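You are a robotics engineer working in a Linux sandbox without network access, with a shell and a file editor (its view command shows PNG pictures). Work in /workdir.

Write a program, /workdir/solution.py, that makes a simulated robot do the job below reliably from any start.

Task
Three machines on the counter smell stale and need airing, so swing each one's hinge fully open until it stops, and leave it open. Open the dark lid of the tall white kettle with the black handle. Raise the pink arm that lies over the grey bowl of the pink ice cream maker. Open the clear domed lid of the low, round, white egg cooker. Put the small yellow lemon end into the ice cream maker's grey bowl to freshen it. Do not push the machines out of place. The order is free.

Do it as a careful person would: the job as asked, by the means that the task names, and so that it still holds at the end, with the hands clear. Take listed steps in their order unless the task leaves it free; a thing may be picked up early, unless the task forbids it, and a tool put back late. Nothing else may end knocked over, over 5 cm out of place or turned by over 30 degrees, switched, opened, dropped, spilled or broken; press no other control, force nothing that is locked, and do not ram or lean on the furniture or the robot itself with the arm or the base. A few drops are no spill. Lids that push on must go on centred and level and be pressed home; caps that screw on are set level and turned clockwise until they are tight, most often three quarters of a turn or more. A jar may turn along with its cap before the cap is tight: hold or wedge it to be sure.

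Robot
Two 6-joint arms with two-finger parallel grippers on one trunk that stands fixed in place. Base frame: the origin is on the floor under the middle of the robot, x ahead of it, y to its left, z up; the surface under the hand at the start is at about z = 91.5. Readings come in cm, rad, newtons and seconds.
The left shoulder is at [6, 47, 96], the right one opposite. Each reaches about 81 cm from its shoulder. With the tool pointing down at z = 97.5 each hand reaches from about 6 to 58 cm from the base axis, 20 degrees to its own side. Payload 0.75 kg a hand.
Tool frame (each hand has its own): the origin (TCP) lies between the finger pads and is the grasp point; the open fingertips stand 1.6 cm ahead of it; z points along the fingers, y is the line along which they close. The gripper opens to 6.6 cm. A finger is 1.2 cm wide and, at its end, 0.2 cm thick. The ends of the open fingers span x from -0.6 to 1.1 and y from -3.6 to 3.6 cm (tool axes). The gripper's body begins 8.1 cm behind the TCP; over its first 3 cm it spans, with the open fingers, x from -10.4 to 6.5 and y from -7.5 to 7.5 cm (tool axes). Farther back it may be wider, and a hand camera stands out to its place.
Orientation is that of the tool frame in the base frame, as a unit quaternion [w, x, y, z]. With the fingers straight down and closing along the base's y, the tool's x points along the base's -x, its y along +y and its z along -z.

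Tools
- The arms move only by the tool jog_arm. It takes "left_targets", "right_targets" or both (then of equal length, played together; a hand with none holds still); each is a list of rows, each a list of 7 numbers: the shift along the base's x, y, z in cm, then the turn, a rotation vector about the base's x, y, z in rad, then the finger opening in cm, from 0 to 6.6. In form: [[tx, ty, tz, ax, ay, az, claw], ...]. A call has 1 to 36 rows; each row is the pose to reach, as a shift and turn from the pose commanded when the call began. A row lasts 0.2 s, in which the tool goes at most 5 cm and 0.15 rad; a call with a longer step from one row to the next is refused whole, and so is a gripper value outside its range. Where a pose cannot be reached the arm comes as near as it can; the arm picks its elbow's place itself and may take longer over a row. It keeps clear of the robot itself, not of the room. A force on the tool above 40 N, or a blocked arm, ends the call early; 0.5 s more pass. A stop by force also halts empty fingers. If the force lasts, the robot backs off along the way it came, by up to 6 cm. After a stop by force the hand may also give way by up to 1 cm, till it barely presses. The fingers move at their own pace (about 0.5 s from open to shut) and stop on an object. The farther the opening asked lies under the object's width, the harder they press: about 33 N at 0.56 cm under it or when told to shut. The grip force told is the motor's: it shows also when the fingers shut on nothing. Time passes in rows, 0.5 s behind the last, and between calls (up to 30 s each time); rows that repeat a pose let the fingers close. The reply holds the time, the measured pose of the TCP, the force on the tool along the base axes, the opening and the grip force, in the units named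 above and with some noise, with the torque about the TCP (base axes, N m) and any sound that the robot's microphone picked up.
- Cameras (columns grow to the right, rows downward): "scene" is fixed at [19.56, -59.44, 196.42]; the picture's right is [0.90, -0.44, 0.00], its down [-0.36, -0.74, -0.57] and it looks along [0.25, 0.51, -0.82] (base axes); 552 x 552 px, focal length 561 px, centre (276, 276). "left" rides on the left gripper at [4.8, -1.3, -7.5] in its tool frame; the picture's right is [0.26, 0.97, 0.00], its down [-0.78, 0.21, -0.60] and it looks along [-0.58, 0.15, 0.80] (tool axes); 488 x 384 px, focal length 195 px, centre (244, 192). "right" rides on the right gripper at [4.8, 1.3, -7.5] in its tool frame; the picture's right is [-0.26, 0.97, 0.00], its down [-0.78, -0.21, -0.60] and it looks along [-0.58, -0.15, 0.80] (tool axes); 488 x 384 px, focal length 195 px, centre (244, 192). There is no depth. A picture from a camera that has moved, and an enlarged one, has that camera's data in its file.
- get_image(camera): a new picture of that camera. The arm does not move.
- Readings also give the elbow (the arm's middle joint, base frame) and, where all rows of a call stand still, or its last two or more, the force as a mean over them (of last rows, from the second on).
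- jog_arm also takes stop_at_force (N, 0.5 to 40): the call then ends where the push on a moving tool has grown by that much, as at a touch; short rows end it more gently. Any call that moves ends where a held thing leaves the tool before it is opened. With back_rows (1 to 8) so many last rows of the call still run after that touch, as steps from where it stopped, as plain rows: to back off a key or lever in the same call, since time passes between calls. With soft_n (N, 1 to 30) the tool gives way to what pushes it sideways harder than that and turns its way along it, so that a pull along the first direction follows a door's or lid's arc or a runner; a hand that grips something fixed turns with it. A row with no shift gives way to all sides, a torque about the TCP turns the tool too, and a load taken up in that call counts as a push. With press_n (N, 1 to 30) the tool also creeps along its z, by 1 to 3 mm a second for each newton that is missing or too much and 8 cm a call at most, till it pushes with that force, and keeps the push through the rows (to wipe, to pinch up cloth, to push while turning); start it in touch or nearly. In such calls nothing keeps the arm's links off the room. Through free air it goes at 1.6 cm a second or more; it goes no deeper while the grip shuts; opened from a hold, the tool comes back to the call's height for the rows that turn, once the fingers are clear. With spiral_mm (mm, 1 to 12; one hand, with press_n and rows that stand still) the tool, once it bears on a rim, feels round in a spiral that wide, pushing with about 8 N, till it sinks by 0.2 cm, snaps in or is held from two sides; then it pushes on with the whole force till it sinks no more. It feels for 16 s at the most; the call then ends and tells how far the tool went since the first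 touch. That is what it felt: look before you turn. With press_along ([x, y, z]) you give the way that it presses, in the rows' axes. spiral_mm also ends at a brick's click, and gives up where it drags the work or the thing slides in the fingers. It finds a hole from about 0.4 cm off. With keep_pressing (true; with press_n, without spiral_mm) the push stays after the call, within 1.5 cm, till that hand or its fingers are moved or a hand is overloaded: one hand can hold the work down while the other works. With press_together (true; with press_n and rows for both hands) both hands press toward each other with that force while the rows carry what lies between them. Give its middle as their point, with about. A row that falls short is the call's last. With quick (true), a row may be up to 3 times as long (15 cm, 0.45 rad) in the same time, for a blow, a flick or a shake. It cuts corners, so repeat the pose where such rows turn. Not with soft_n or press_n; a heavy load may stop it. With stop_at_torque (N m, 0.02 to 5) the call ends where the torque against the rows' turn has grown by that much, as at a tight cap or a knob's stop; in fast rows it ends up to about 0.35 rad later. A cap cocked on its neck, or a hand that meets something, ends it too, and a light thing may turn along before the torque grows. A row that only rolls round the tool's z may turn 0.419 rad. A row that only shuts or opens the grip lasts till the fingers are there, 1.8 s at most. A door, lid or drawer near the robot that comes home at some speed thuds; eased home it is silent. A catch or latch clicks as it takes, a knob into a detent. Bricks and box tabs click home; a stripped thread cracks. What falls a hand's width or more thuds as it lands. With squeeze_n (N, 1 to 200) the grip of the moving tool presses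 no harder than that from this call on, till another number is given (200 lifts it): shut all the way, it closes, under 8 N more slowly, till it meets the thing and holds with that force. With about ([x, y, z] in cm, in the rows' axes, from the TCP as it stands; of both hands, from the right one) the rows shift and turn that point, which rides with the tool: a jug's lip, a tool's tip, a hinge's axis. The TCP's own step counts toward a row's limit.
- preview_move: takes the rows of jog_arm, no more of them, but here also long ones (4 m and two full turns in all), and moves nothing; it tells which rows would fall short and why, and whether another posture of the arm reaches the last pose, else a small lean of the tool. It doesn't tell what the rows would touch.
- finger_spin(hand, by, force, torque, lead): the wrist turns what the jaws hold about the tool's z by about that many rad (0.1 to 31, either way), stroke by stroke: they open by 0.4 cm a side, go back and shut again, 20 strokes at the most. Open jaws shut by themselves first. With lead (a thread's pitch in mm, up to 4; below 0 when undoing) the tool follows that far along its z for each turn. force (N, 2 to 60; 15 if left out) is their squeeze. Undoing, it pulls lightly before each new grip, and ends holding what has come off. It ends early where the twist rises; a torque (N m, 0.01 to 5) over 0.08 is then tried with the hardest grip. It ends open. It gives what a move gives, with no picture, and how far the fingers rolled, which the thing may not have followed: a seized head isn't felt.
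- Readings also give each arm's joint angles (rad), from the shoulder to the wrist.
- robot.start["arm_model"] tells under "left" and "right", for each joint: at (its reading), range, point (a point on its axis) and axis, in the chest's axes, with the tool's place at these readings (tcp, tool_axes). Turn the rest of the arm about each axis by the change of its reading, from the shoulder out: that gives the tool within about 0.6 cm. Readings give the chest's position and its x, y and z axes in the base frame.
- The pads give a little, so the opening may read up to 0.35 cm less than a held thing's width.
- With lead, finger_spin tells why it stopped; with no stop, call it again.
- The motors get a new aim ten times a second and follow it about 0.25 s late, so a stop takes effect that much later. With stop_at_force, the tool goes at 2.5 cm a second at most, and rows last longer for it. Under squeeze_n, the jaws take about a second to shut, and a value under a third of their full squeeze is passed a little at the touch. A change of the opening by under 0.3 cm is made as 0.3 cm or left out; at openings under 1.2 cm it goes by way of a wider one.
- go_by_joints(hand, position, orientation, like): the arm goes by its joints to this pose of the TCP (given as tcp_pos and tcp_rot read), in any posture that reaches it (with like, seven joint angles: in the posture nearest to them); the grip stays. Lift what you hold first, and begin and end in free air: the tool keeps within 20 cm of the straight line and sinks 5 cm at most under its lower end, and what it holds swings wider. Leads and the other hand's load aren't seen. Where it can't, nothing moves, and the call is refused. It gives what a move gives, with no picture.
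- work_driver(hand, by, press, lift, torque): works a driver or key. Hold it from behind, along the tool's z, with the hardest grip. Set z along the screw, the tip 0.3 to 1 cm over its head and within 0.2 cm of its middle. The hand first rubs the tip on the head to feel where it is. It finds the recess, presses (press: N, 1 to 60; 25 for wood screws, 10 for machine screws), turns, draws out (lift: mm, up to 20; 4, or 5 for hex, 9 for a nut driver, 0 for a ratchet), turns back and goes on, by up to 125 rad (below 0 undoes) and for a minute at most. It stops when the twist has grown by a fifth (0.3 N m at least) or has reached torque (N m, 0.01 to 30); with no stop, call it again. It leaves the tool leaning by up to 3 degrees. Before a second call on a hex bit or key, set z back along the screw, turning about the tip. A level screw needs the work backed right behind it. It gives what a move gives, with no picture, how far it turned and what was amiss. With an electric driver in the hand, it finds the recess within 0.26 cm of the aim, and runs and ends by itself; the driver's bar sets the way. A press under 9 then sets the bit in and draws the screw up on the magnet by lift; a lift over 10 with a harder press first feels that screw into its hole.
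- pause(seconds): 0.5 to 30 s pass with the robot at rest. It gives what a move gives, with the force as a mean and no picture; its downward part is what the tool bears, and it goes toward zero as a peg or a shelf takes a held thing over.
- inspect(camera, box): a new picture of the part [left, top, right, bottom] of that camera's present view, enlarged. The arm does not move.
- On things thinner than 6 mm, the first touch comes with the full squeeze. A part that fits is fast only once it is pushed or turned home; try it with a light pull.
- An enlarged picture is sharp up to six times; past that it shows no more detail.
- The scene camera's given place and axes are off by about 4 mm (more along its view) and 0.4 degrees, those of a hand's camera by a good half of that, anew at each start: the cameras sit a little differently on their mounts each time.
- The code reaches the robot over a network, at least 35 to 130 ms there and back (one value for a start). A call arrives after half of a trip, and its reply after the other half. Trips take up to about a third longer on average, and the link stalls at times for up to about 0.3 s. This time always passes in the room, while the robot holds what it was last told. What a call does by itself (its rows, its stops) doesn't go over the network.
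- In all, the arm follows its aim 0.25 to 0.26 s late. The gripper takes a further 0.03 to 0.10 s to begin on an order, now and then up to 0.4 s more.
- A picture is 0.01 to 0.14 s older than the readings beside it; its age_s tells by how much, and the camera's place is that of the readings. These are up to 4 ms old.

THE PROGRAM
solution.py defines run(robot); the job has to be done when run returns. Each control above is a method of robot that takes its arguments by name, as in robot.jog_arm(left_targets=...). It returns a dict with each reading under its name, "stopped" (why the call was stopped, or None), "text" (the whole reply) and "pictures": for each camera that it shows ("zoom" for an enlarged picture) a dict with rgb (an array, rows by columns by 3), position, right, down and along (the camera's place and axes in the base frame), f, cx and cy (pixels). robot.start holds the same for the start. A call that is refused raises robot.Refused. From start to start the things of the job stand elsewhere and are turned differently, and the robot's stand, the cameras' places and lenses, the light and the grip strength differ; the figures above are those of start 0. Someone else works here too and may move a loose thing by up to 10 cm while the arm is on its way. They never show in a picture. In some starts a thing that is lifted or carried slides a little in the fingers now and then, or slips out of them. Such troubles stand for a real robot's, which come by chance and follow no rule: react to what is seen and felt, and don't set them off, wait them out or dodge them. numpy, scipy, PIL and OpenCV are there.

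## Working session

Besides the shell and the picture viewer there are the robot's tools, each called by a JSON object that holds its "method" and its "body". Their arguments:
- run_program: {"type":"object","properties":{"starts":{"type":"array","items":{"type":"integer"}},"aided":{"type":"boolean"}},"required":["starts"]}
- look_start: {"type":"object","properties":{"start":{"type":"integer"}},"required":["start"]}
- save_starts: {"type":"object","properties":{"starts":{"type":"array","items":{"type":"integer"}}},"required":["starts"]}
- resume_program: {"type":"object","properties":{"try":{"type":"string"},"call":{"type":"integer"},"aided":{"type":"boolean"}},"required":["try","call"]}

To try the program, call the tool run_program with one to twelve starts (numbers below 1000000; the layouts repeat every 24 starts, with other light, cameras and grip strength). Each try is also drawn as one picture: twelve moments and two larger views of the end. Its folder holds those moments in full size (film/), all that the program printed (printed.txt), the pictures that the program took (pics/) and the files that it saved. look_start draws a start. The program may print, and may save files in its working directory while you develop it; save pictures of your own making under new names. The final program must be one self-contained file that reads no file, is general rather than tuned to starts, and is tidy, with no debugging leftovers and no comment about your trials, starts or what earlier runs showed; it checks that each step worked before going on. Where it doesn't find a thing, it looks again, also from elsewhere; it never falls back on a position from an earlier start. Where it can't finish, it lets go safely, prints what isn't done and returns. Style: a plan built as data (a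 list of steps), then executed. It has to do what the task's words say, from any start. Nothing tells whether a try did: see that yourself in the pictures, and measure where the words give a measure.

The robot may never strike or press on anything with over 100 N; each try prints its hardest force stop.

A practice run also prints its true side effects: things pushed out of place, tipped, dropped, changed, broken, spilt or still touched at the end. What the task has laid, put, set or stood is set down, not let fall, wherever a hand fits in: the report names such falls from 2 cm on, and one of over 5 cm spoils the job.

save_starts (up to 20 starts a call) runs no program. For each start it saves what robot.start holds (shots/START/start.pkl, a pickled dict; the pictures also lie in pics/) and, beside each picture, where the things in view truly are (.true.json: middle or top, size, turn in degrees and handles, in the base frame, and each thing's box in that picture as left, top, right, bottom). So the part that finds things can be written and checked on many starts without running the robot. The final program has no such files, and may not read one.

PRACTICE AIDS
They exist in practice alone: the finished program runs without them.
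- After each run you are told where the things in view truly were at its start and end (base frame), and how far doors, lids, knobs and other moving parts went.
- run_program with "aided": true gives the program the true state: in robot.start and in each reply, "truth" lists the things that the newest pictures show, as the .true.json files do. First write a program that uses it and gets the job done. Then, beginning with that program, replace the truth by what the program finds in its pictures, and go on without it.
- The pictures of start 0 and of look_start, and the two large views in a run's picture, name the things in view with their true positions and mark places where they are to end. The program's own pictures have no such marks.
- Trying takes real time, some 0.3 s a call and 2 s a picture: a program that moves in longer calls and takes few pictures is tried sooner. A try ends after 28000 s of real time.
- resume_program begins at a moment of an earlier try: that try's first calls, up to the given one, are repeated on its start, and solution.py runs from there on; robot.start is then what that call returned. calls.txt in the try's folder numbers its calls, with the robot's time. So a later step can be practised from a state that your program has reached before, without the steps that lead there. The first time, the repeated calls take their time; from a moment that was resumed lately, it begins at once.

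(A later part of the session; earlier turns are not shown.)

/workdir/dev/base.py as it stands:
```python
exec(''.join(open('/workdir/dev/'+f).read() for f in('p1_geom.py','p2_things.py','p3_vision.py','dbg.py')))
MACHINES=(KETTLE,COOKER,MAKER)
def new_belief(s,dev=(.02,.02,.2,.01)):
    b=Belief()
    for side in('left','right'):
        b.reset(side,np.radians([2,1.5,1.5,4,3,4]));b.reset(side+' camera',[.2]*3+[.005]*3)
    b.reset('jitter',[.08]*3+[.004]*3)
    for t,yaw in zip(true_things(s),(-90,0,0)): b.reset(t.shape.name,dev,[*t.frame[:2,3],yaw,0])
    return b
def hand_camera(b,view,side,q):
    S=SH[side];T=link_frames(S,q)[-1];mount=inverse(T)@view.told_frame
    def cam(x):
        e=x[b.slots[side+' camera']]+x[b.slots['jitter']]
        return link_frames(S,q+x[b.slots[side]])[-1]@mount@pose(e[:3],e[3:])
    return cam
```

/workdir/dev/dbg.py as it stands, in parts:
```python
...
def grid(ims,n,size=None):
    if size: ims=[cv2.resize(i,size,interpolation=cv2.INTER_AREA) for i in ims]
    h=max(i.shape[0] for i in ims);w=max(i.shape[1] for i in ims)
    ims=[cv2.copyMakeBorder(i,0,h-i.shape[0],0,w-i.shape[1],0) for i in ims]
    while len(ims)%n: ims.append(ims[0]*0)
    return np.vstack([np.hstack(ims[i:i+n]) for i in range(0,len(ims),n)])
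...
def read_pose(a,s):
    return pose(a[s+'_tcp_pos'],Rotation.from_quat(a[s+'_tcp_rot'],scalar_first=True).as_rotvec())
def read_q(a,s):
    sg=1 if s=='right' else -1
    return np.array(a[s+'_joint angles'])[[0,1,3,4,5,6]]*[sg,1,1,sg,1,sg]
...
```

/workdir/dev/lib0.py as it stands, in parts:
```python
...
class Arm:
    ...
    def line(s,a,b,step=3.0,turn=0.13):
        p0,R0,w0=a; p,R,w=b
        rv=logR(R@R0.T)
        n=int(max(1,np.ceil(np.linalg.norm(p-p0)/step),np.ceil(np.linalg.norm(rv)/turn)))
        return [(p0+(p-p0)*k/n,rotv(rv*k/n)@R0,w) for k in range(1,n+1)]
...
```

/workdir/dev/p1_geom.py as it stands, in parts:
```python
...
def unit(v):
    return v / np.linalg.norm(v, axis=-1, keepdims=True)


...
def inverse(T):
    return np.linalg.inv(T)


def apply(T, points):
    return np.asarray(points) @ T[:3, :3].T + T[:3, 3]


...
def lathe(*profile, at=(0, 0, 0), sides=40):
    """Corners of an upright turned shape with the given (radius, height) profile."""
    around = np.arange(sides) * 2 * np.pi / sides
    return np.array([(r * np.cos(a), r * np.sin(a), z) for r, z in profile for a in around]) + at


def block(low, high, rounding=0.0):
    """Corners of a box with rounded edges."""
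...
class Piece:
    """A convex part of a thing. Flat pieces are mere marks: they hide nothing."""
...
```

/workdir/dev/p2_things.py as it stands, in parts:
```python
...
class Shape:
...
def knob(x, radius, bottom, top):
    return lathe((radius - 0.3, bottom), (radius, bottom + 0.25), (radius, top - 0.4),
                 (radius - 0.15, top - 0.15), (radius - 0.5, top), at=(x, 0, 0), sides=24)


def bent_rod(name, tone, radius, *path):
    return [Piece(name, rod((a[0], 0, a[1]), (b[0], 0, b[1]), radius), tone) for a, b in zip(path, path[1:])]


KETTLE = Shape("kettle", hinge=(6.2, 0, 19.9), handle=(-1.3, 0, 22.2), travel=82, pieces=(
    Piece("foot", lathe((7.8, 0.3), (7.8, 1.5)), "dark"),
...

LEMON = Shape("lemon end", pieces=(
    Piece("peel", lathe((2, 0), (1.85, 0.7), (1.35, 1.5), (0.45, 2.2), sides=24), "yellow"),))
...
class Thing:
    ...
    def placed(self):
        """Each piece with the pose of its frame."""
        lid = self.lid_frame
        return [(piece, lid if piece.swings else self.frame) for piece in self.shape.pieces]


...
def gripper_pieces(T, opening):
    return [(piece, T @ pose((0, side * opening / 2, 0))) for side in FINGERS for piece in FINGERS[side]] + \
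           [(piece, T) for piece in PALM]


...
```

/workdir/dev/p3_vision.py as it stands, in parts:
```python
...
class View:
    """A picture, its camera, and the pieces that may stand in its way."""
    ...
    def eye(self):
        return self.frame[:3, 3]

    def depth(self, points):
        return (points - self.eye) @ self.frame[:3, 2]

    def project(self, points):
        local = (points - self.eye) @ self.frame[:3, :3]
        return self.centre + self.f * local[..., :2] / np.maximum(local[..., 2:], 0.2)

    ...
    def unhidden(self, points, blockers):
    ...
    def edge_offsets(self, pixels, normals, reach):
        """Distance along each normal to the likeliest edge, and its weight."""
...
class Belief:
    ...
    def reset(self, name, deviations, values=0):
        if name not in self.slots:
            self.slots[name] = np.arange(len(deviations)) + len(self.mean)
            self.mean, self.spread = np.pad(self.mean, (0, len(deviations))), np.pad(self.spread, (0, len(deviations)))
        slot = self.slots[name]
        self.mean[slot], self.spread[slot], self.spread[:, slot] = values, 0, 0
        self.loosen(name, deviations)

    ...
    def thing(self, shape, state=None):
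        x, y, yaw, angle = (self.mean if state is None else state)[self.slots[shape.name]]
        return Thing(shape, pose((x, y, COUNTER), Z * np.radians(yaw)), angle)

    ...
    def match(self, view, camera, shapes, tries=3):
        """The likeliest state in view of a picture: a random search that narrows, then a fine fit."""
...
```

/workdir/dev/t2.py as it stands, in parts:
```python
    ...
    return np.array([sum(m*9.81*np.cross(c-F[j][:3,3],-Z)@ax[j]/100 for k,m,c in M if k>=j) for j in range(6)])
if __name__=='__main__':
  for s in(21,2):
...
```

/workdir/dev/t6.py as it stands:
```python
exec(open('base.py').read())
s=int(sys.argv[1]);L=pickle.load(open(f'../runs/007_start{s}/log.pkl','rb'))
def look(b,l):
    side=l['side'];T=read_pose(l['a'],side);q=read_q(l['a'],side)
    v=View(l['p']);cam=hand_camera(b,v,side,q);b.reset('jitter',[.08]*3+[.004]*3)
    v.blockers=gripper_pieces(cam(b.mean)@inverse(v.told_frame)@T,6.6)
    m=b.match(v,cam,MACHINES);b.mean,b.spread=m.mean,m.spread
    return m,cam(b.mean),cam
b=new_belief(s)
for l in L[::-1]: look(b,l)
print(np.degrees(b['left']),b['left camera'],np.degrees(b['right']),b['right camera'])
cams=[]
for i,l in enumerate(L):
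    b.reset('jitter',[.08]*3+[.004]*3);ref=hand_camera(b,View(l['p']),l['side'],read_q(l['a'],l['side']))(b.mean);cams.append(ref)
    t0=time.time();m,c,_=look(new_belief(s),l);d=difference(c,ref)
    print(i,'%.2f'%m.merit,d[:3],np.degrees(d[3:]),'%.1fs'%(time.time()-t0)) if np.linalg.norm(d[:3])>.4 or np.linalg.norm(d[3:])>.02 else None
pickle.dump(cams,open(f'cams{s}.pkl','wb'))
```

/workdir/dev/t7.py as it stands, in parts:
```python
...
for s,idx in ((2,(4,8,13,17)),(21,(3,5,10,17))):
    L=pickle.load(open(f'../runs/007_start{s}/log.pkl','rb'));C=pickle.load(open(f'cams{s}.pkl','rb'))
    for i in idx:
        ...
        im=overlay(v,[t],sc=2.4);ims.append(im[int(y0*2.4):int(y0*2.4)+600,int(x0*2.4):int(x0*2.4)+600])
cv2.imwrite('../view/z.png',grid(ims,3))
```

View /workdir/view/z.png

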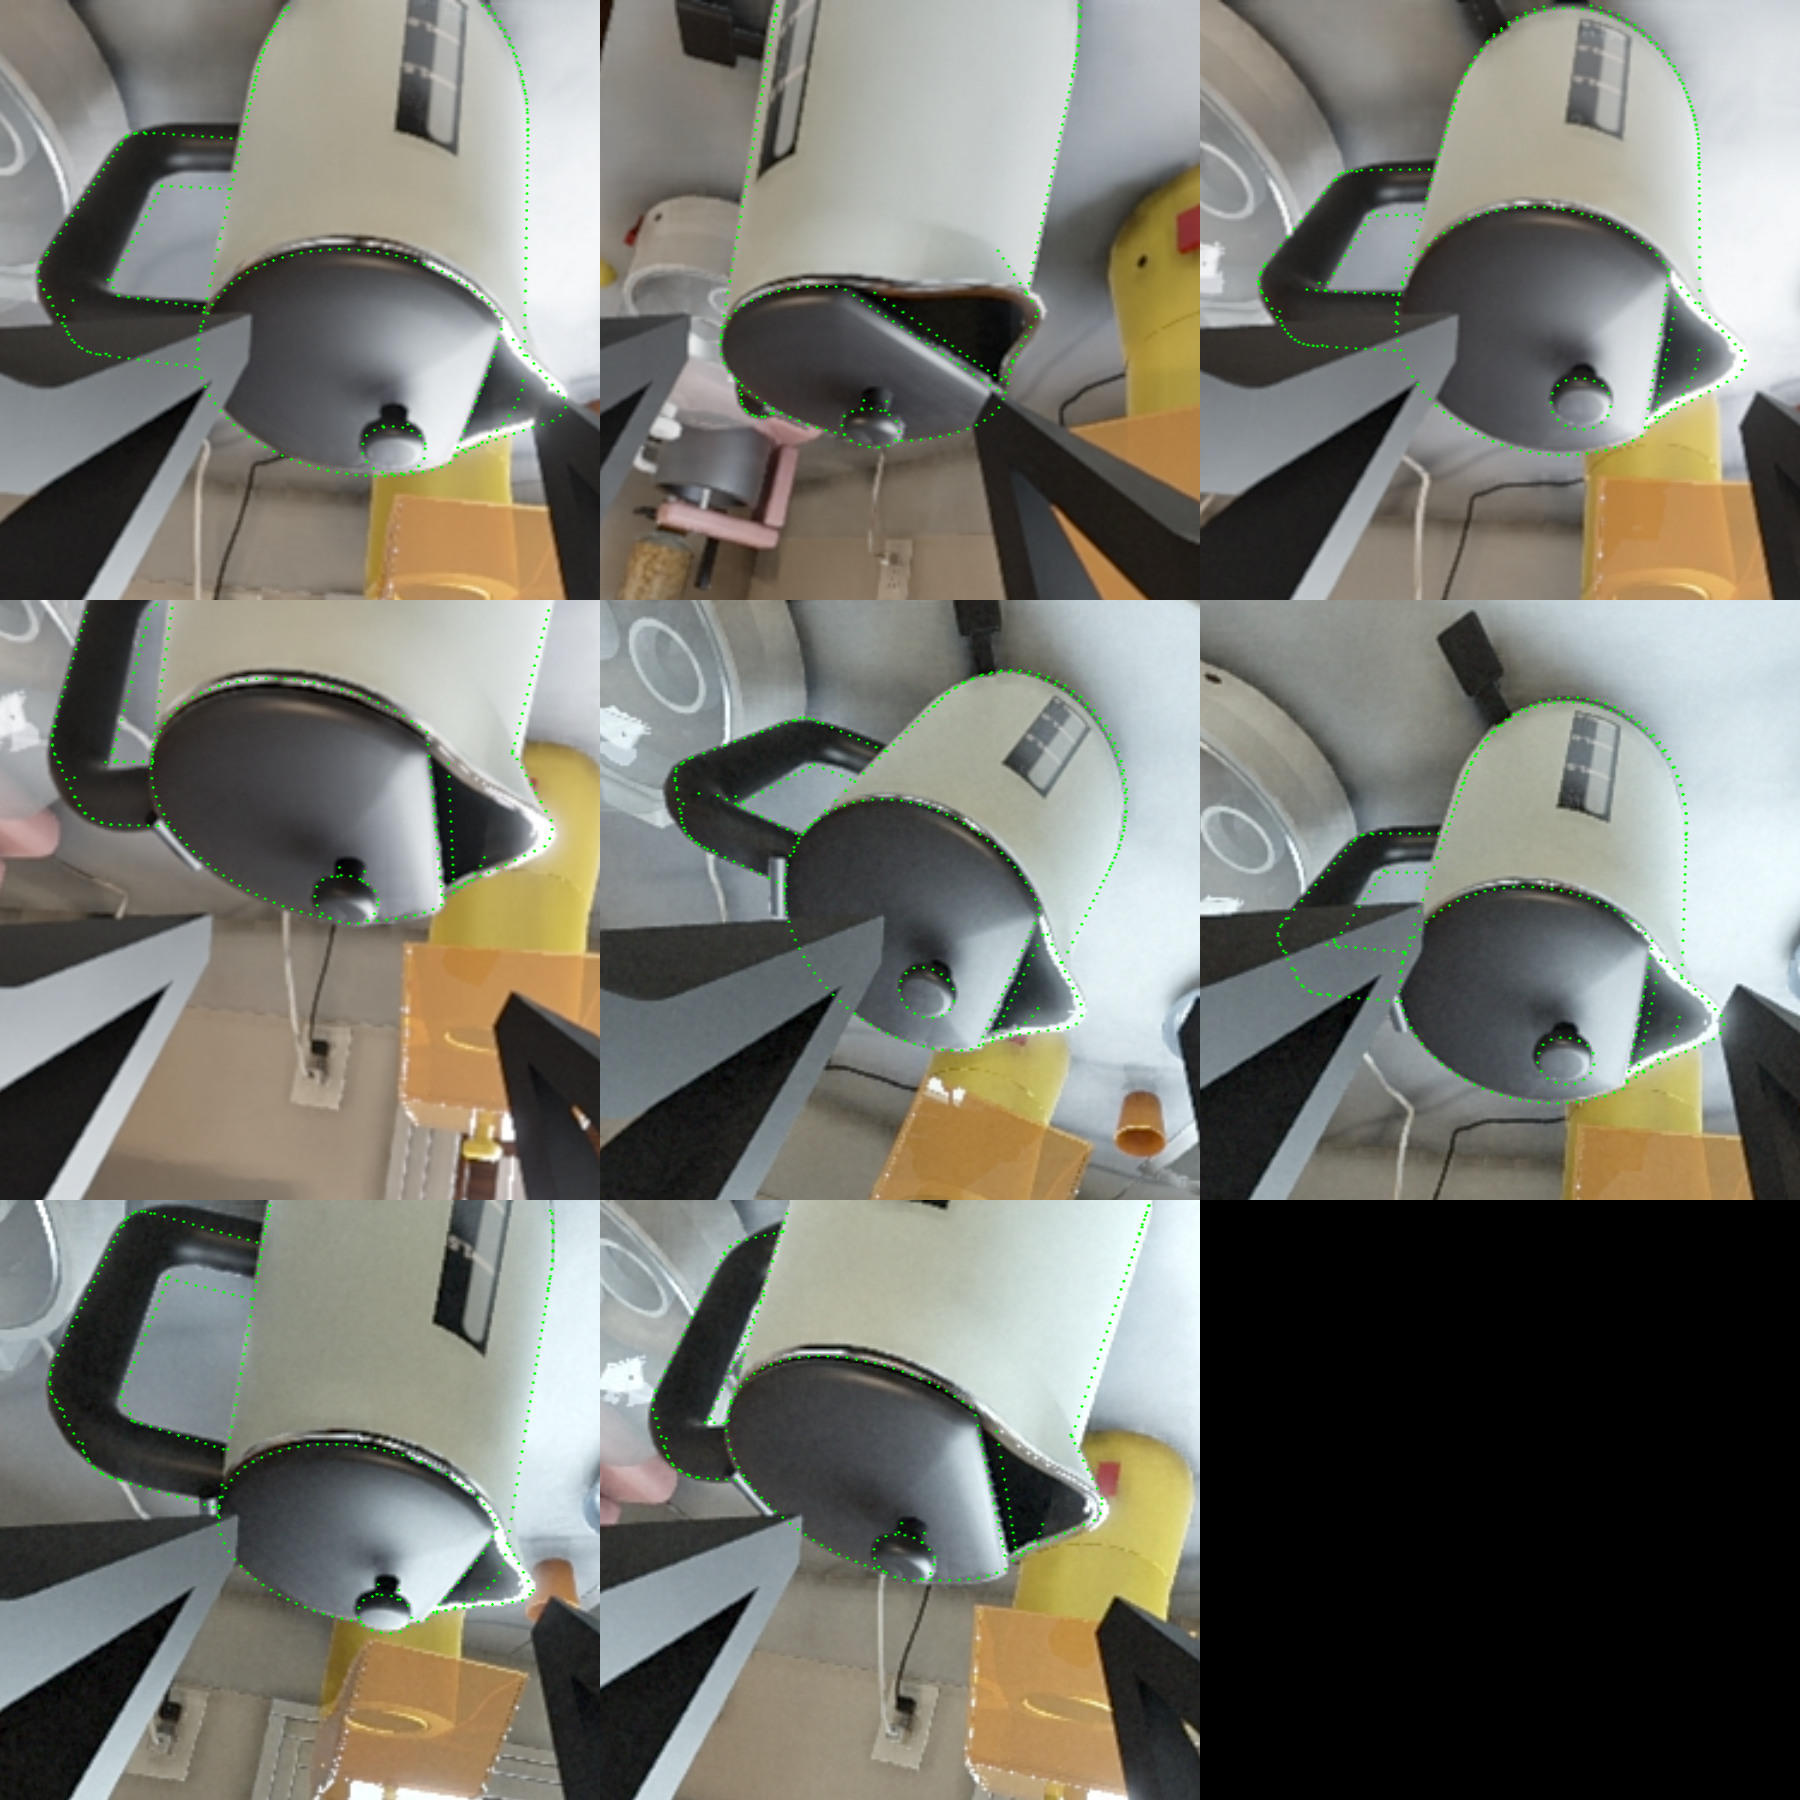

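```bash
cd /workdir/dev; cat > shapes.tpl <<'EOF'
KETTLE = Shape("kettle", hinge=(6.2, 0, 19.9), handle=(-1.3, 0, 22.2), travel=82, pieces=(
    Piece("foot", lathe((<7.6>, 0.3), (<7.6>, 1.4)), "dark"),
    Piece("body", lathe((<7.8>, <1.6>), (<6.9>, 10), (<5.9>, 19.4)), "white"),
    Piece("band", lathe((<kb=6.0>, <19.35>), (<kb>, 19.65))),
    Piece("spout", [(x, side * y, z) for side in (-1, 1)
                    for x, y, z in ((<-7.8>, <0.5>, 19.75), (-3.8, <4.0>, 19.75), (-5.5, 0.5, <15>))]),
    Piece("gauge", [(x, y, z) for x in (<-1.2>, <1.2>) for y, z in ((-7.7, <4>), (-6.7, <13.5>))]),
    Piece("switch", block((-1, -1, 1.7), (1, 1, 2.7)) + (5.6, -9.9, 0), drawn=False),
    *bent_rod("handle", "dark", <1.15>, (6, <17.9>), (<10.2>, <17.8>), (<12.1>, <15.5>), (<12.4>, <5.9>), (7, <4.5>)),
    Piece("lid", lathe((<kl=5.85>, <19.7>), (<kl>, <19.95>), (5.25, <20.3>), (2.5, <20.9>)).clip((<-4.1>, -9, 0)), "dark", True),
    Piece("stem", lathe((<ks=0.45>, 20.8), (<ks>, 21.9), at=(-1.3, 0, 0), sides=16), "dark", True),
    Piece("knob", knob(-1.3, <1.05>, <21.75>, <22.75>), "dark", True)))

COOKER = Shape("egg cooker", hinge=(8.8, 0, 7.8), handle=(-2, 0, 17.7), travel=100, pieces=(
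    Piece("body", lathe((<7.9>, 0.5), (<8.4>, <1.4>), (<8.0>, <7.6>)), "white"),
    Piece("well", lathe((<7.35>, 7.7))),
    *[Piece("cup", lathe((r, <6.2>), at=(0, side * <3>, 0), sides=24), within="body") for side in (-1, 1) for r in (<1.75>, <2.05>)],
    Piece("mount", block((7.9, -<cm=2>, <5.6>), (<9.8>, <cm>, <7.9>), 0.3), "white"),
    Piece("switch", block((<-9.1>, -<cs=0.8>, <1.8>), (-8, <cs>, <3.6>), 0.1), "red"),
    Piece("lid", lathe((<8.05>, 7.7), (<7.9>, 10), (<7.2>, 12.6), (<5.5>, 14.8), (3, <16.1>), (1, <16.4>)), None, True, True),
    Piece("stem", lathe((<ct=0.6>, 15.9), (<ct>, 17.3), at=(-2, 0, 0), sides=16), "white", True),
    Piece("knob", knob(-2, <1.38>, <17.2>, <18.4>), "white", True)))

MAKER = Shape("ice cream maker", hinge=(11, 0, 20), handle=(-3.5, 0, 20.6), travel=95, pieces=(
    Piece("base", block((<-10>, -<mb=10>, <0.5>), (<12>, <mb>, <6>), <1.9>), "pink"),
    Piece("collar", lathe((<mc=8.6>, 5.5), (<mc>, <7.2>)), "pink"),
    Piece("bowl", lathe((<7.5>, 6), (<7.5>, <16.9>)), "grey"),
    Piece("well", lathe((<6.3>, 17.0))),
    Piece("column", block((<8.8>, -<mo=2.8>, 5.6), (<12>, <mo>, <18.9>), 0.6), "pink"),
    Piece("switch", block((<-10.9>, <-6.1>, <2.4>), (-9.8, <-4.3>, <4.4>), 0.1), "red"),
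    *bent_rod("handle", "white", <0.6>, (-7.5, <15.6>), (-10, <15.4>), (<-10.6>, 14.2), (<-10.6>, 11.6), (-10, <10.4>), (-7.5, <10.2>)),
    Piece("lid", block((<-5>, -<ml=2.6>, <19.2>), (<12>, <ml>, <22>), <1.0>), "pink", True),
    Piece("shaft", block((-0.4, -0.4, 11.5), (0.4, 0.4, 19.2)), "white", True),
    Piece("blade", [(x, side * y, z) for x in (-0.15, 0.15) for side in (-1, 1)
                    for y, z in ((3.56, 12.5), (3.56, 10.2), (1.75, 7.75))], None, True, drawn=False)))
EOF
cat > bundle.py <<'EOF'
"""dev tool: fit the dimensions marked <..> in shapes.tpl to many views"""
exec(open('base.py').read())
import re
TPL=open('shapes.tpl').read();names={};P0=[]
def sub(m):
    k,_,v=m.group(1).rpartition('=')
    if not k and v in names: return 'P[%d]'%names[v]
    if k: names[k]=len(P0)
    P0.append(float(v));return 'P[%d]'%(len(P0)-1)
SRC=re.sub(r'<([-\w.=]+)>',sub,TPL);P0=np.array(P0);CODE=compile(SRC,'s','exec')
class Light:
    def __init__(s,name,corners,*a,**k): s.corners=np.array(corners,float)
def shapes(P,light=False):
    global Piece
    keep=Piece
    if light: Piece=Light
    g=dict(globals(),P=P);exec(CODE,g);Piece=keep
    return [g[k] for k in('KETTLE','COOKER','MAKER')]
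def bary(view,thing,others):
    out=[];placed=thing.placed()
    for i,(piece,T) in enumerate(placed):
        c=apply(T,piece.corners)
        if not piece.drawn or view.depth(c).min()<.5: continue
        u=view.project(c);a=cv2.convexHull(u.astype(np.float32),returnPoints=False)[:,0];b=np.roll(a,-1);sd=u[b]-u[a];ln=np.linalg.norm(sd,axis=1)+1e-9
        st=np.r_[0,np.cumsum(ln)];al=np.arange(2,min(st[-1],4000),4);k=np.searchsorted(st,al)-1;t=(al-st[k])/ln[k]
        p=c[a[k]]+(c[b[k]]-c[a[k]])*t[:,None]
        ok=view.unhidden(p,[x for x in placed if x[0] is not piece and x[0].name!=piece.within]+view.blockers+[x for o in others for x in o.placed()])
        if ok.any(): out.append((i,a[k][ok],b[k][ok],t[ok],(sd[k,::-1]*(1,-1)/ln[k,None])[ok],T))
    return out
def solve(groups,iters=(4,4,3,3,2.5,2.5),sig=.3):
    """groups: list of (belief, [dict(view, cam, own=[state names private to the view], T)])"""
    P=P0.copy();nP=len(P)
    for g in groups:
        g['x']=g['b'].mean.copy()
        for v in g['views']: v['j']=np.zeros(len(g['x']))
    for reach in iters:
        S=shapes(P);C=[[np.array([(S2[m].pieces[i].corners-p.corners)/.01 for S2 in SS]) for i,p in enumerate(S[m].pieces)] for SS in [[shapes(P+.01*e,True) for e in np.eye(nP)]] for m in range(3)]
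        A=np.eye(nP)/sig**2;B=(P0-P)/sig**2;back=[];tot=[]
        for g in groups:
            b=g['b'];n=len(b.mean);own=np.zeros(n,bool);own[b.slots['jitter']]=True
            for sh in S: own[b.slots[sh.name]]=True
            Ag=np.zeros((nP+n,nP+n));Bg=np.zeros(nP+n);vb=[]
            for v in g['views']:
                view=v['view'];x=g['x']+v['j']
                if 'fix' in v:
                    for k,val in v['fix'].items(): x[b.slots[k]]=val+v['j'][b.slots[k]]
                view.frame=v['cam'](x);things=[b.thing(s,x) for s in S]
                if v.get('T') is not None: view.blockers=gripper_pieces(view.frame@inverse(view.told_frame)@v['T'],v.get('w',6.6))
                loc=[];N=[];dP=[]
                for m,t in enumerate(things):
                    for i,a,bb,tt,nn,T in bary(view,t,[o for o in things if o is not t]):
                        c=S[m].pieces[i].corners;loc.append((m,S[m].pieces[i].swings,c[a]+(c[bb]-c[a])*tt[:,None]));N.append(nn)
                        d=C[m][i];dP.append((d[:,a]+(d[:,bb]-d[:,a])*tt[:,None])@T[:3,:3].T)
                if not loc: continue
                def world(x):
                    th=[b.thing(s,x) for s in S];F=[(t.frame,t.lid_frame) for t in th]
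                    return np.vstack([apply(F[m][int(sw)],p) for m,sw,p in loc])
                def px(x): view.frame=v['cam'](x);return view.project(world(x))
                N=np.vstack(N);Jx=np.stack([(px(x+1e-5*e)*N).sum(1) for e in np.eye(n)],1);u=px(x);Jx=(Jx-(u*N).sum(1)[:,None])/1e-5
                W=world(x);Jp=((view.project(W+1e-4*np.concatenate(dP,1))-u)*N).sum(2).T/1e-4
                r,w=view.edge_offsets(u,N,reach);tot.append(np.mean(w*np.exp(-r**2/2)));w=.25*w/(1+(r/(.35*reach))**2)*v.get('weight',1)
                J=np.c_[Jp,Jx*~own];Jo=Jx[:,own];pr=1/np.diag(b.spread)[own]
                if 'dev' in v:
                    dv=np.sqrt(np.diag(b.spread))
                    for k,val in v['dev'].items(): dv[b.slots[k]]=val
                    pr=1/dv[own]**2
                Hi=inverse(Jo.T@(Jo*w[:,None])+np.diag(pr));Hx=Jo.T@(J*w[:,None]);bo=Jo.T@(w*r)-pr*v['j'][own]
                Ag+=J.T@(J*w[:,None])-Hx.T@Hi@Hx;Bg+=J.T@(w*r)-Hx.T@Hi@bo;vb.append((v,Hi,Hx,bo))
            pr=inverse(b.spread);Ag[nP:,nP:]+=pr;Bg[nP:]-=pr@((g['x']-g['x0'])*~own)
            Gi=inverse(Ag[nP:,nP:]);A+=Ag[:nP,:nP]-Ag[:nP,nP:]@Gi@Ag[nP:,:nP];B+=Bg[:nP]-Ag[:nP,nP:]@Gi@Bg[nP:];back.append((g,Gi,Ag,Bg,vb,own))
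        d=np.linalg.solve(A,B);P=P+d
        for g,Gi,Ag,Bg,vb,own in back:
            dx=Gi@(Bg[nP:]-Ag[nP:,:nP]@d);g['x']=g['x']+dx
            for v,Hi,Hx,bo in vb: v['j'][own]+=Hi@(bo-Hx@np.r_[d,dx])
        print(reach,'score %.3f'%np.mean(tot),'max step %.2f'%abs(d).max(),flush=True)
    return P
def source(P): return re.sub(r'P\[(\d+)\]',lambda m:'%g'%round(P[int(m.group(1))],2),SRC)
def install(P):
    s=open('p2_things.py').read();i=s.index('KETTLE = Shape');j=s.index('LEMON = Shape')
    open('p2_things.py','w').write(s[:i]+source(P)+'\n'+s[j:])
def group007(s):
    L=pickle.load(open(f'../runs/007_start{s}/log.pkl','rb'));b=new_belief(s);views=[];S=shapes(P0)
    for l in L[::-1]:
        side=l['side'];v=View(l['p']);cam=hand_camera(b,v,side,read_q(l['a'],side));T=read_pose(l['a'],side)
        views.append(dict(view=v,cam=cam,T=T))
        if len(views)%3==1:
            b.reset('jitter',[.08]*3+[.004]*3);v.blockers=gripper_pieces(cam(b.mean)@inverse(v.told_frame)@T,6.6)
            m=b.match(v,cam,S);b.mean,b.spread=m.mean,m.spread
    f=new_belief(s);x0=f.mean.copy()
    for k in ['jitter']+[x.name for x in S]: b.mean[b.slots[k]]=f[k]
    b.spread=f.spread
    return dict(b=b,views=views,x0=x0)
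if __name__=='__main__':
    G=[group007(s) for s in(21,2)]
    P=solve(G);print(source(P));install(P)
    for g in G:
        print(np.degrees(g['x'][:6]),g['x'][6:9],np.degrees(g['x'][12:18]),g['x'][18:21]);print(np.std([v['j'][24:30] for v in g['views']],0)*[1,1,1,57,57,57])
EOF
time OMP_NUM_THREADS=1 python3 bundle.py
```

```text
4 score 0.543 max step 0.23
4 score 0.620 max step 0.18
3 score 0.679 max step 0.13
3 score 0.702 max step 0.12
2.5 score 0.725 max step 0.06
2.5 score 0.734 max step 0.12
KETTLE = Shape("kettle", hinge=(6.2, 0, 19.9), handle=(-1.3, 0, 22.2), travel=82, pieces=(
    Piece("foot", lathe((7.74, 0.3), (7.57, 1.4)), "dark"),
    Piece("body", lathe((7.95, 1.77), (6.9, 10), (6.04, 19.4)), "white"),
    Piece("band", lathe((5.94, 19.35), (5.94, 19.65))),
    Piece("spout", [(x, side * y, z) for side in (-1, 1)
                    for x, y, z in ((-8.02, 0.36, 19.75), (-3.8, 4.14, 19.75), (-5.5, 0.5, 14.77))]),
    Piece("gauge", [(x, y, z) for x in (-1.46, 1.41) for y, z in ((-7.7, 3.44), (-6.7, 13.16))]),
    Piece("switch", block((-1, -1, 1.7), (1, 1, 2.7)) + (5.6, -9.9, 0), drawn=False),
    *bent_rod("handle", "dark", 1.1, (6, 17.89), (10.61, 17.87), (12.24, 15.88), (12.64, 5.96), (7, 3.83)),
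    Piece("lid", lathe((5.98, 19.74), (5.98, 19.85), (5.25, 20.41), (2.5, 21.06)).clip((-4.26, -9, 0)), "dark", True),
    Piece("stem", lathe((0.52, 20.8), (0.52, 21.9), at=(-1.3, 0, 0), sides=16), "dark", True),
    Piece("knob", knob(-1.3, 1.14, 21.74, 22.76), "dark", True)))

COOKER = Shape("egg cooker", hinge=(8.8, 0, 7.8), handle=(-2, 0, 17.7), travel=100, pieces=(
    Piece("body", lathe((7.68, 0.5), (8.32, 1.09), (7.98, 7.31)), "white"),
    Piece("well", lathe((7.32, 7.7))),
    *[Piece("cup", lathe((r, 6.27), at=(0, side * 3, 0), sides=24), within="body") for side in (-1, 1) for r in (1.74, 2.14)],
    Piece("mount", block((7.9, -1.98, 5.44), (9.76, 1.98, 7.68), 0.3), "white"),
    Piece("switch", block((-8.97, -0.8, 1.91), (-8, 0.8, 3.64), 0.1), "red"),
    Piece("lid", lathe((8, 7.7), (7.78, 10), (7.12, 12.6), (5.62, 14.8), (3, 15.85), (1, 16.2)), None, True, True),
    Piece("stem", lathe((0.64, 15.9), (0.64, 17.3), at=(-2, 0, 0), sides=16), "white", True),
    Piece("knob", knob(-2, 1.42, 17.22, 18.39), "white", True)))

MAKER = Shape("ice cream maker", hinge=(11, 0, 20), handle=(-3.5, 0, 20.6), travel=95, pieces=(
    Piece("base", block((-10.02, -10.02, 0.51), (11.96, 10.02, 6.13), 2.04), "pink"),
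    Piece("collar", lathe((8.59, 5.5), (8.59, 7.45)), "pink"),
    Piece("bowl", lathe((7.49, 6), (7.47, 17.04)), "grey"),
    Piece("well", lathe((6.25, 17.0))),
    Piece("column", block((8.91, -2.89, 5.6), (12.07, 2.89, 18.91), 0.6), "pink"),
    Piece("switch", block((-10.59, -5.98, 2.18), (-9.8, -4.43, 4.52), 0.1), "red"),
    *bent_rod("handle", "white", 0.61, (-7.5, 15.66), (-10, 15.37), (-10.53, 14.2), (-10.35, 11.6), (-10, 11.01), (-7.5, 10.05)),
    Piece("lid", block((-5.02, -2.65, 19.2), (11.91, 2.65, 22.05), 1.05), "pink", True),
    Piece("shaft", block((-0.4, -0.4, 11.5), (0.4, 0.4, 19.2)), "white", True),
    Piece("blade", [(x, side * y, z) for x in (-0.15, 0.15) for side in (-1, 1)
                    for y, z in ((3.56, 12.5), (3.56, 10.2), (1.75, 7.75))], None, True, drawn=False)))

[ 2.47  0.82 -0.87 -3.72  3.78 -2.95] [0.22 0.22 0.31] [ 0.48  0.09 -0.03 -1.29  0.16 -0.92] [-0.05  0.02  0.13]
[0.04 0.03 0.04 0.09 0.1  0.14]
[-2.12  1.38 -1.08  5.84  1.08 -7.41] [-0.11  0.03 -0.15] [ 1.25 -0.12  0.08 -3.56 -0.07  0.42] [ 0.22 -0.01  0.2 ]
[0.03 0.04 0.06 0.07 0.06 0.1 ]
real	0m45.813s
user	0m44.458s
sys	0m1.035s
```

```bash
cd /workdir/dev; sed -i 's/iters=(4,4,3,3,2.5,2.5),sig=.3/iters=(4,4,4,3,3,3,2.5,2.5,2.5,2.5),sig=.4/' bundle.py; export OMP_NUM_THREADS=1; python3 bundle.py | tail -42 | grep -v "^$" | cut -c1-170; python3 t6.py 21 > o21.txt & python3 t6.py 2 > o2.txt; wait; cat o21.txt o2.txt
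cat > t8.py <<'EOF'
exec(open('base.py').read())
L=pickle.load(open(f'../runs/007_start2/log.pkl','rb'));ims=[]
for i in (0,4,8,16,20,15):
    im=cv2.resize(L[i]['p']['rgb'][:,:,::-1],None,fx=1.5,fy=1.5)
    for x in range(0,488,50): cv2.putText(im,str(x),(int(x*1.5),12),0,.4,(0,255,0),1);cv2.line(im,(int(x*1.5),0),(int(x*1.5),576),(0,120,0),1)
    for y in range(50,384,50): cv2.putText(im,str(y),(0,int(y*1.5)),0,.4,(0,255,0),1);cv2.line(im,(0,int(y*1.5)),(732,int(y*1.5)),(0,120,0),1)
    ims.append(im)
cv2.imwrite('../view/z.png',grid(ims,2))
EOF
python3 t8.py
```

```text
2.5 score 0.751 max step 0.05
2.5 score 0.756 max step 0.04
KETTLE = Shape("kettle", hinge=(6.2, 0, 19.9), handle=(-1.3, 0, 22.2), travel=82, pieces=(
    Piece("foot", lathe((7.73, 0.3), (7.55, 1.4)), "dark"),
    Piece("body", lathe((7.95, 1.77), (6.9, 10), (6.06, 19.4)), "white"),
    Piece("band", lathe((5.92, 19.35), (5.92, 19.65))),
    Piece("spout", [(x, side * y, z) for side in (-1, 1)
                    for x, y, z in ((-8.06, 0.39, 19.75), (-3.8, 4.2, 19.75), (-5.5, 0.5, 14.84))]),
    Piece("gauge", [(x, y, z) for x in (-1.45, 1.47) for y, z in ((-7.7, 3.35), (-6.7, 13.09))]),
    Piece("switch", block((-1, -1, 1.7), (1, 1, 2.7)) + (5.6, -9.9, 0), drawn=False),
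    *bent_rod("handle", "dark", 1.1, (6, 17.9), (10.71, 17.85), (12.22, 16.08), (12.67, 5.92), (7, 3.19)),
    Piece("lid", lathe((5.98, 19.72), (5.98, 19.88), (5.25, 20.42), (2.5, 21.05)).clip((-4.25, -9, 0)), "dark", True),
    Piece("stem", lathe((0.54, 20.8), (0.54, 21.9), at=(-1.3, 0, 0), sides=16), "dark", True),
    Piece("knob", knob(-1.3, 1.17, 21.7, 22.76), "dark", True)))
COOKER = Shape("egg cooker", hinge=(8.8, 0, 7.8), handle=(-2, 0, 17.7), travel=100, pieces=(
    Piece("body", lathe((7.68, 0.5), (8.32, 1.08), (7.98, 7.3)), "white"),
    Piece("well", lathe((7.31, 7.7))),
    *[Piece("cup", lathe((r, 6.27), at=(0, side * 3, 0), sides=24), within="body") for side in (-1, 1) for r in (1.74, 2.15)],
    Piece("mount", block((7.9, -1.98, 5.27), (9.77, 1.98, 7.66), 0.3), "white"),
    Piece("switch", block((-8.94, -0.83, 1.9), (-8, 0.83, 3.62), 0.1), "red"),
    Piece("lid", lathe((7.99, 7.7), (7.77, 10), (7.11, 12.6), (5.62, 14.8), (3, 15.84), (1, 16.17)), None, True, True),
    Piece("stem", lathe((0.64, 15.9), (0.64, 17.3), at=(-2, 0, 0), sides=16), "white", True),
    Piece("knob", knob(-2, 1.42, 17.22, 18.38), "white", True)))
MAKER = Shape("ice cream maker", hinge=(11, 0, 20), handle=(-3.5, 0, 20.6), travel=95, pieces=(
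    Piece("base", block((-10.02, -10.02, 0.5), (11.96, 10.02, 6.12), 2.05), "pink"),
    Piece("collar", lathe((8.59, 5.5), (8.59, 7.45)), "pink"),
    Piece("bowl", lathe((7.49, 6), (7.47, 17.05)), "grey"),
    Piece("well", lathe((6.25, 17.0))),
    Piece("column", block((8.93, -2.89, 5.6), (12.08, 2.89, 18.88), 0.6), "pink"),
    Piece("switch", block((-10.58, -5.96, 2.18), (-9.8, -4.45, 4.51), 0.1), "red"),
    *bent_rod("handle", "white", 0.62, (-7.5, 15.66), (-10, 15.36), (-10.52, 14.2), (-10.33, 11.6), (-10, 11.06), (-7.5, 10.01)),
    Piece("lid", block((-5.02, -2.65, 19.19), (11.9, 2.65, 22.05), 1.05), "pink", True),
    Piece("shaft", block((-0.4, -0.4, 11.5), (0.4, 0.4, 19.2)), "white", True),
    Piece("blade", [(x, side * y, z) for x in (-0.15, 0.15) for side in (-1, 1)
                    for y, z in ((3.56, 12.5), (3.56, 10.2), (1.75, 7.75))], None, True, drawn=False)))
[ 2.55  0.75 -0.73 -3.75  3.7  -2.89] [0.16 0.23 0.28] [ 0.47  0.1  -0.05 -1.28  0.17 -0.93] [-0.04  0.02  0.14]
[0.04 0.04 0.04 0.09 0.1  0.16]
[-2.13  1.41 -1.    5.74  1.04 -7.42] [-0.12  0.18 -0.17] [ 1.25 -0.11  0.07 -3.57 -0.06  0.41] [ 0.22 -0.02  0.2 ]
[0.03 0.05 0.06 0.06 0.08 0.1 ]
[ 2.5   0.76 -0.89 -3.72  3.83 -2.96] [ 0.16  0.14  0.3   0.   -0.01 -0.01] [ 0.5   0.13 -0.06 -1.3   0.17 -0.94] [-0.07  0.02  0.12  0.    0.    0.  ]
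0 0.62 [ 0.22 -0.22  0.28] [0.16 0.74 0.54] 0.7s
[-2.19  1.42 -1.1   5.77  1.13 -7.45] [-0.1   0.15 -0.15 -0.    0.01  0.  ] [ 1.31 -0.13  0.08 -3.59 -0.07  0.42] [ 0.19 -0.03  0.21 -0.   -0.   -0.  ]
0 0.67 [0.03 0.34 0.17] [-0.53  0.59 -0.83] 0.7s
6 0.61 [0.07 0.37 0.31] [-1.06  0.69 -0.46] 0.8s
10 0.53 [-0.11  0.85  0.53] [-0.75  1.14 -2.32] 0.7s
12 0.72 [ 0.22  0.41 -0.01] [ 0.21  0.77 -1.13] 0.6s
```

View /workdir/view/z.png

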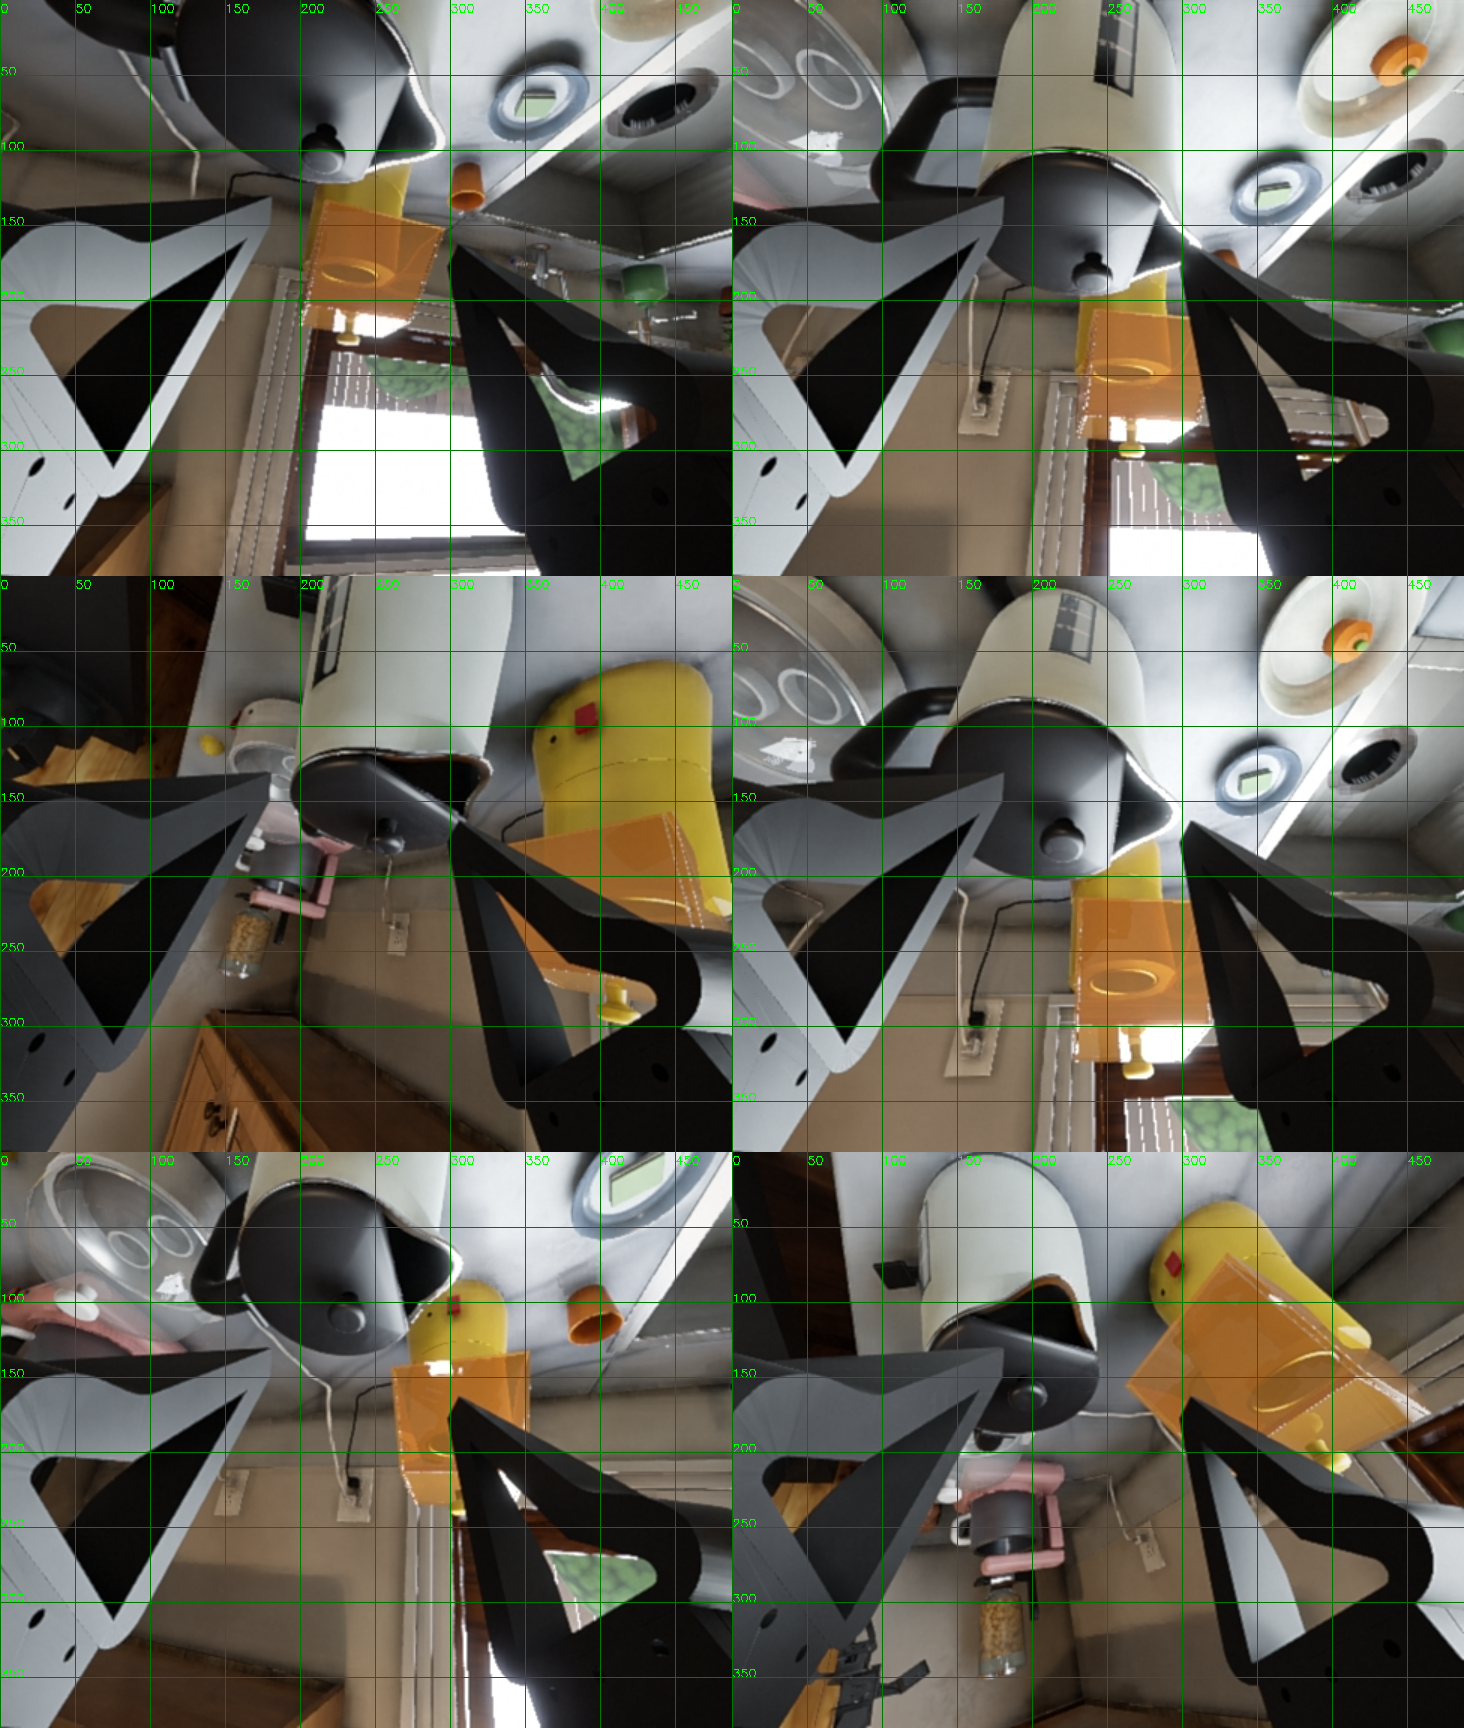

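```bash
cd /workdir/dev; cat > t8.py <<'EOF'
exec(open('base.py').read())
L=pickle.load(open(f'../runs/007_start2/log.pkl','rb'));C=pickle.load(open('cams2.pkl','rb'))
def tri(obs):
    A=np.zeros((3,3));b=np.zeros(3);V=[]
    for i,u in obs:
        v=View(L[i]['p']);v.frame=C[i];d=unit(v.frame[:3,:3]@np.r_[(np.array(u)-v.centre)/v.f,1]);M=np.eye(3)-np.outer(d,d);A+=M;b+=M@v.eye;V.append(v)
    X=np.linalg.solve(A,b);print(X,[(v.project(X)-u).round(0) for v,(i,u) in zip(V,obs)])
tri([(0,(217,134)),(20,(261,143)),(15,(263,156)),(16,(233,216))])
tri([(0,(296,152)),(20,(352,134)),(15,(330,68)),(8,(447,157))])
tri([(16,(230,299)),(20,(267,213)),(4,(235,279))])
tri([(16,(271,331)),(4,(266,300)),(0,(232,227)),(15,(400,205)),(8,(412,292))])
EOF
python3 t8.py; python3 - <<'EOF'
import json,glob
names={}
for f in sorted(glob.glob('/workdir/shots/*/pics/*.true.json')):
    d=json.load(open(f))
    for t in (d if isinstance(d,list) else d['things']): names.setdefault(t['name'],set()).add((tuple(t['centre']),tuple(t.get('size',()))))
for k,v in names.items(): print(k,len(v),sorted(v)[:4])
EOF
```

```text
[ 49.99  14.86 111.57] [array([ 1., -1.]), array([0., 1.]), array([-0.,  0.]), array([-1., -0.])]
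[ 50.13  25.33 111.42] [array([0., 0.]), array([ 0., -1.]), array([1., 1.]), array([-1., -0.])]
[ 55.34  14.88 119.09] [array([-0.,  2.]), array([-0., -0.]), array([ 1., -1.])]
[ 60.82  20.15 121.12] [array([ 0., -1.]), array([1., 0.]), array([ 0., -1.]), array([1., 4.]), array([ 1., -1.])]
kettle lid 2 [((42.3, 12.2, 111.4), ()), ((42.3, 17.2, 111.4), ())]
ice cream maker arm 2 [((57.5, -38.0, 112.1), ()), ((57.5, -33.0, 112.1), ())]
egg cooker lid 2 [((41.9, -11.0, 104.7), ()), ((41.9, -6.0, 104.7), ())]
lemon end 24 [((30.6, -37.0, 92.6), (4.0, 4.0, 2.2)), ((30.8, -25.2, 92.6), (4.0, 4.0, 2.2)), ((31.2, -32.6, 92.6), (4.0, 4.0, 2.2)), ((31.7, -38.0, 92.6), (4.0, 4.0, 2.2))]
freezer bowl 2 [((52.1, -38.0, 103.0), (15.0, 18.8, 11.0)), ((52.1, -33.0, 103.0), (15.0, 18.8, 11.0))]
brown egg 12 [((32.0, -62.5, 94.1), (4.3, 4.3, 5.7)), ((32.0, -57.5, 94.1), (4.3, 4.3, 5.7)), ((32.0, -57.3, 94.1), (4.3, 4.3, 5.7)), ((32.0, -52.3, 94.1), (4.3, 4.3, 5.7))]
carrot end 2 [((36.0, 37.5, 93.5), (3.0, 3.0, 2.6)), ((36.0, 42.5, 93.5), (3.0, 3.0, 2.6))]
ice cream maker switch 2 [((43.6, -43.2, 94.9), ()), ((43.6, -38.2, 94.9), ())]
egg tray 2 [((35.5, -57.0, 92.6), (16.0, 13.2, 2.2)), ((35.5, -52.0, 92.6), (16.0, 13.2, 2.2))]
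scrap dish 2 [((36.0, 35.5, 93.3), (12.0, 11.7, 3.6)), ((36.0, 40.5, 93.3), (12.0, 11.7, 3.6))]
ice cream dasher 2 [((54.0, -38.0, 103.5), ()), ((54.0, -33.0, 103.5), ())]
```

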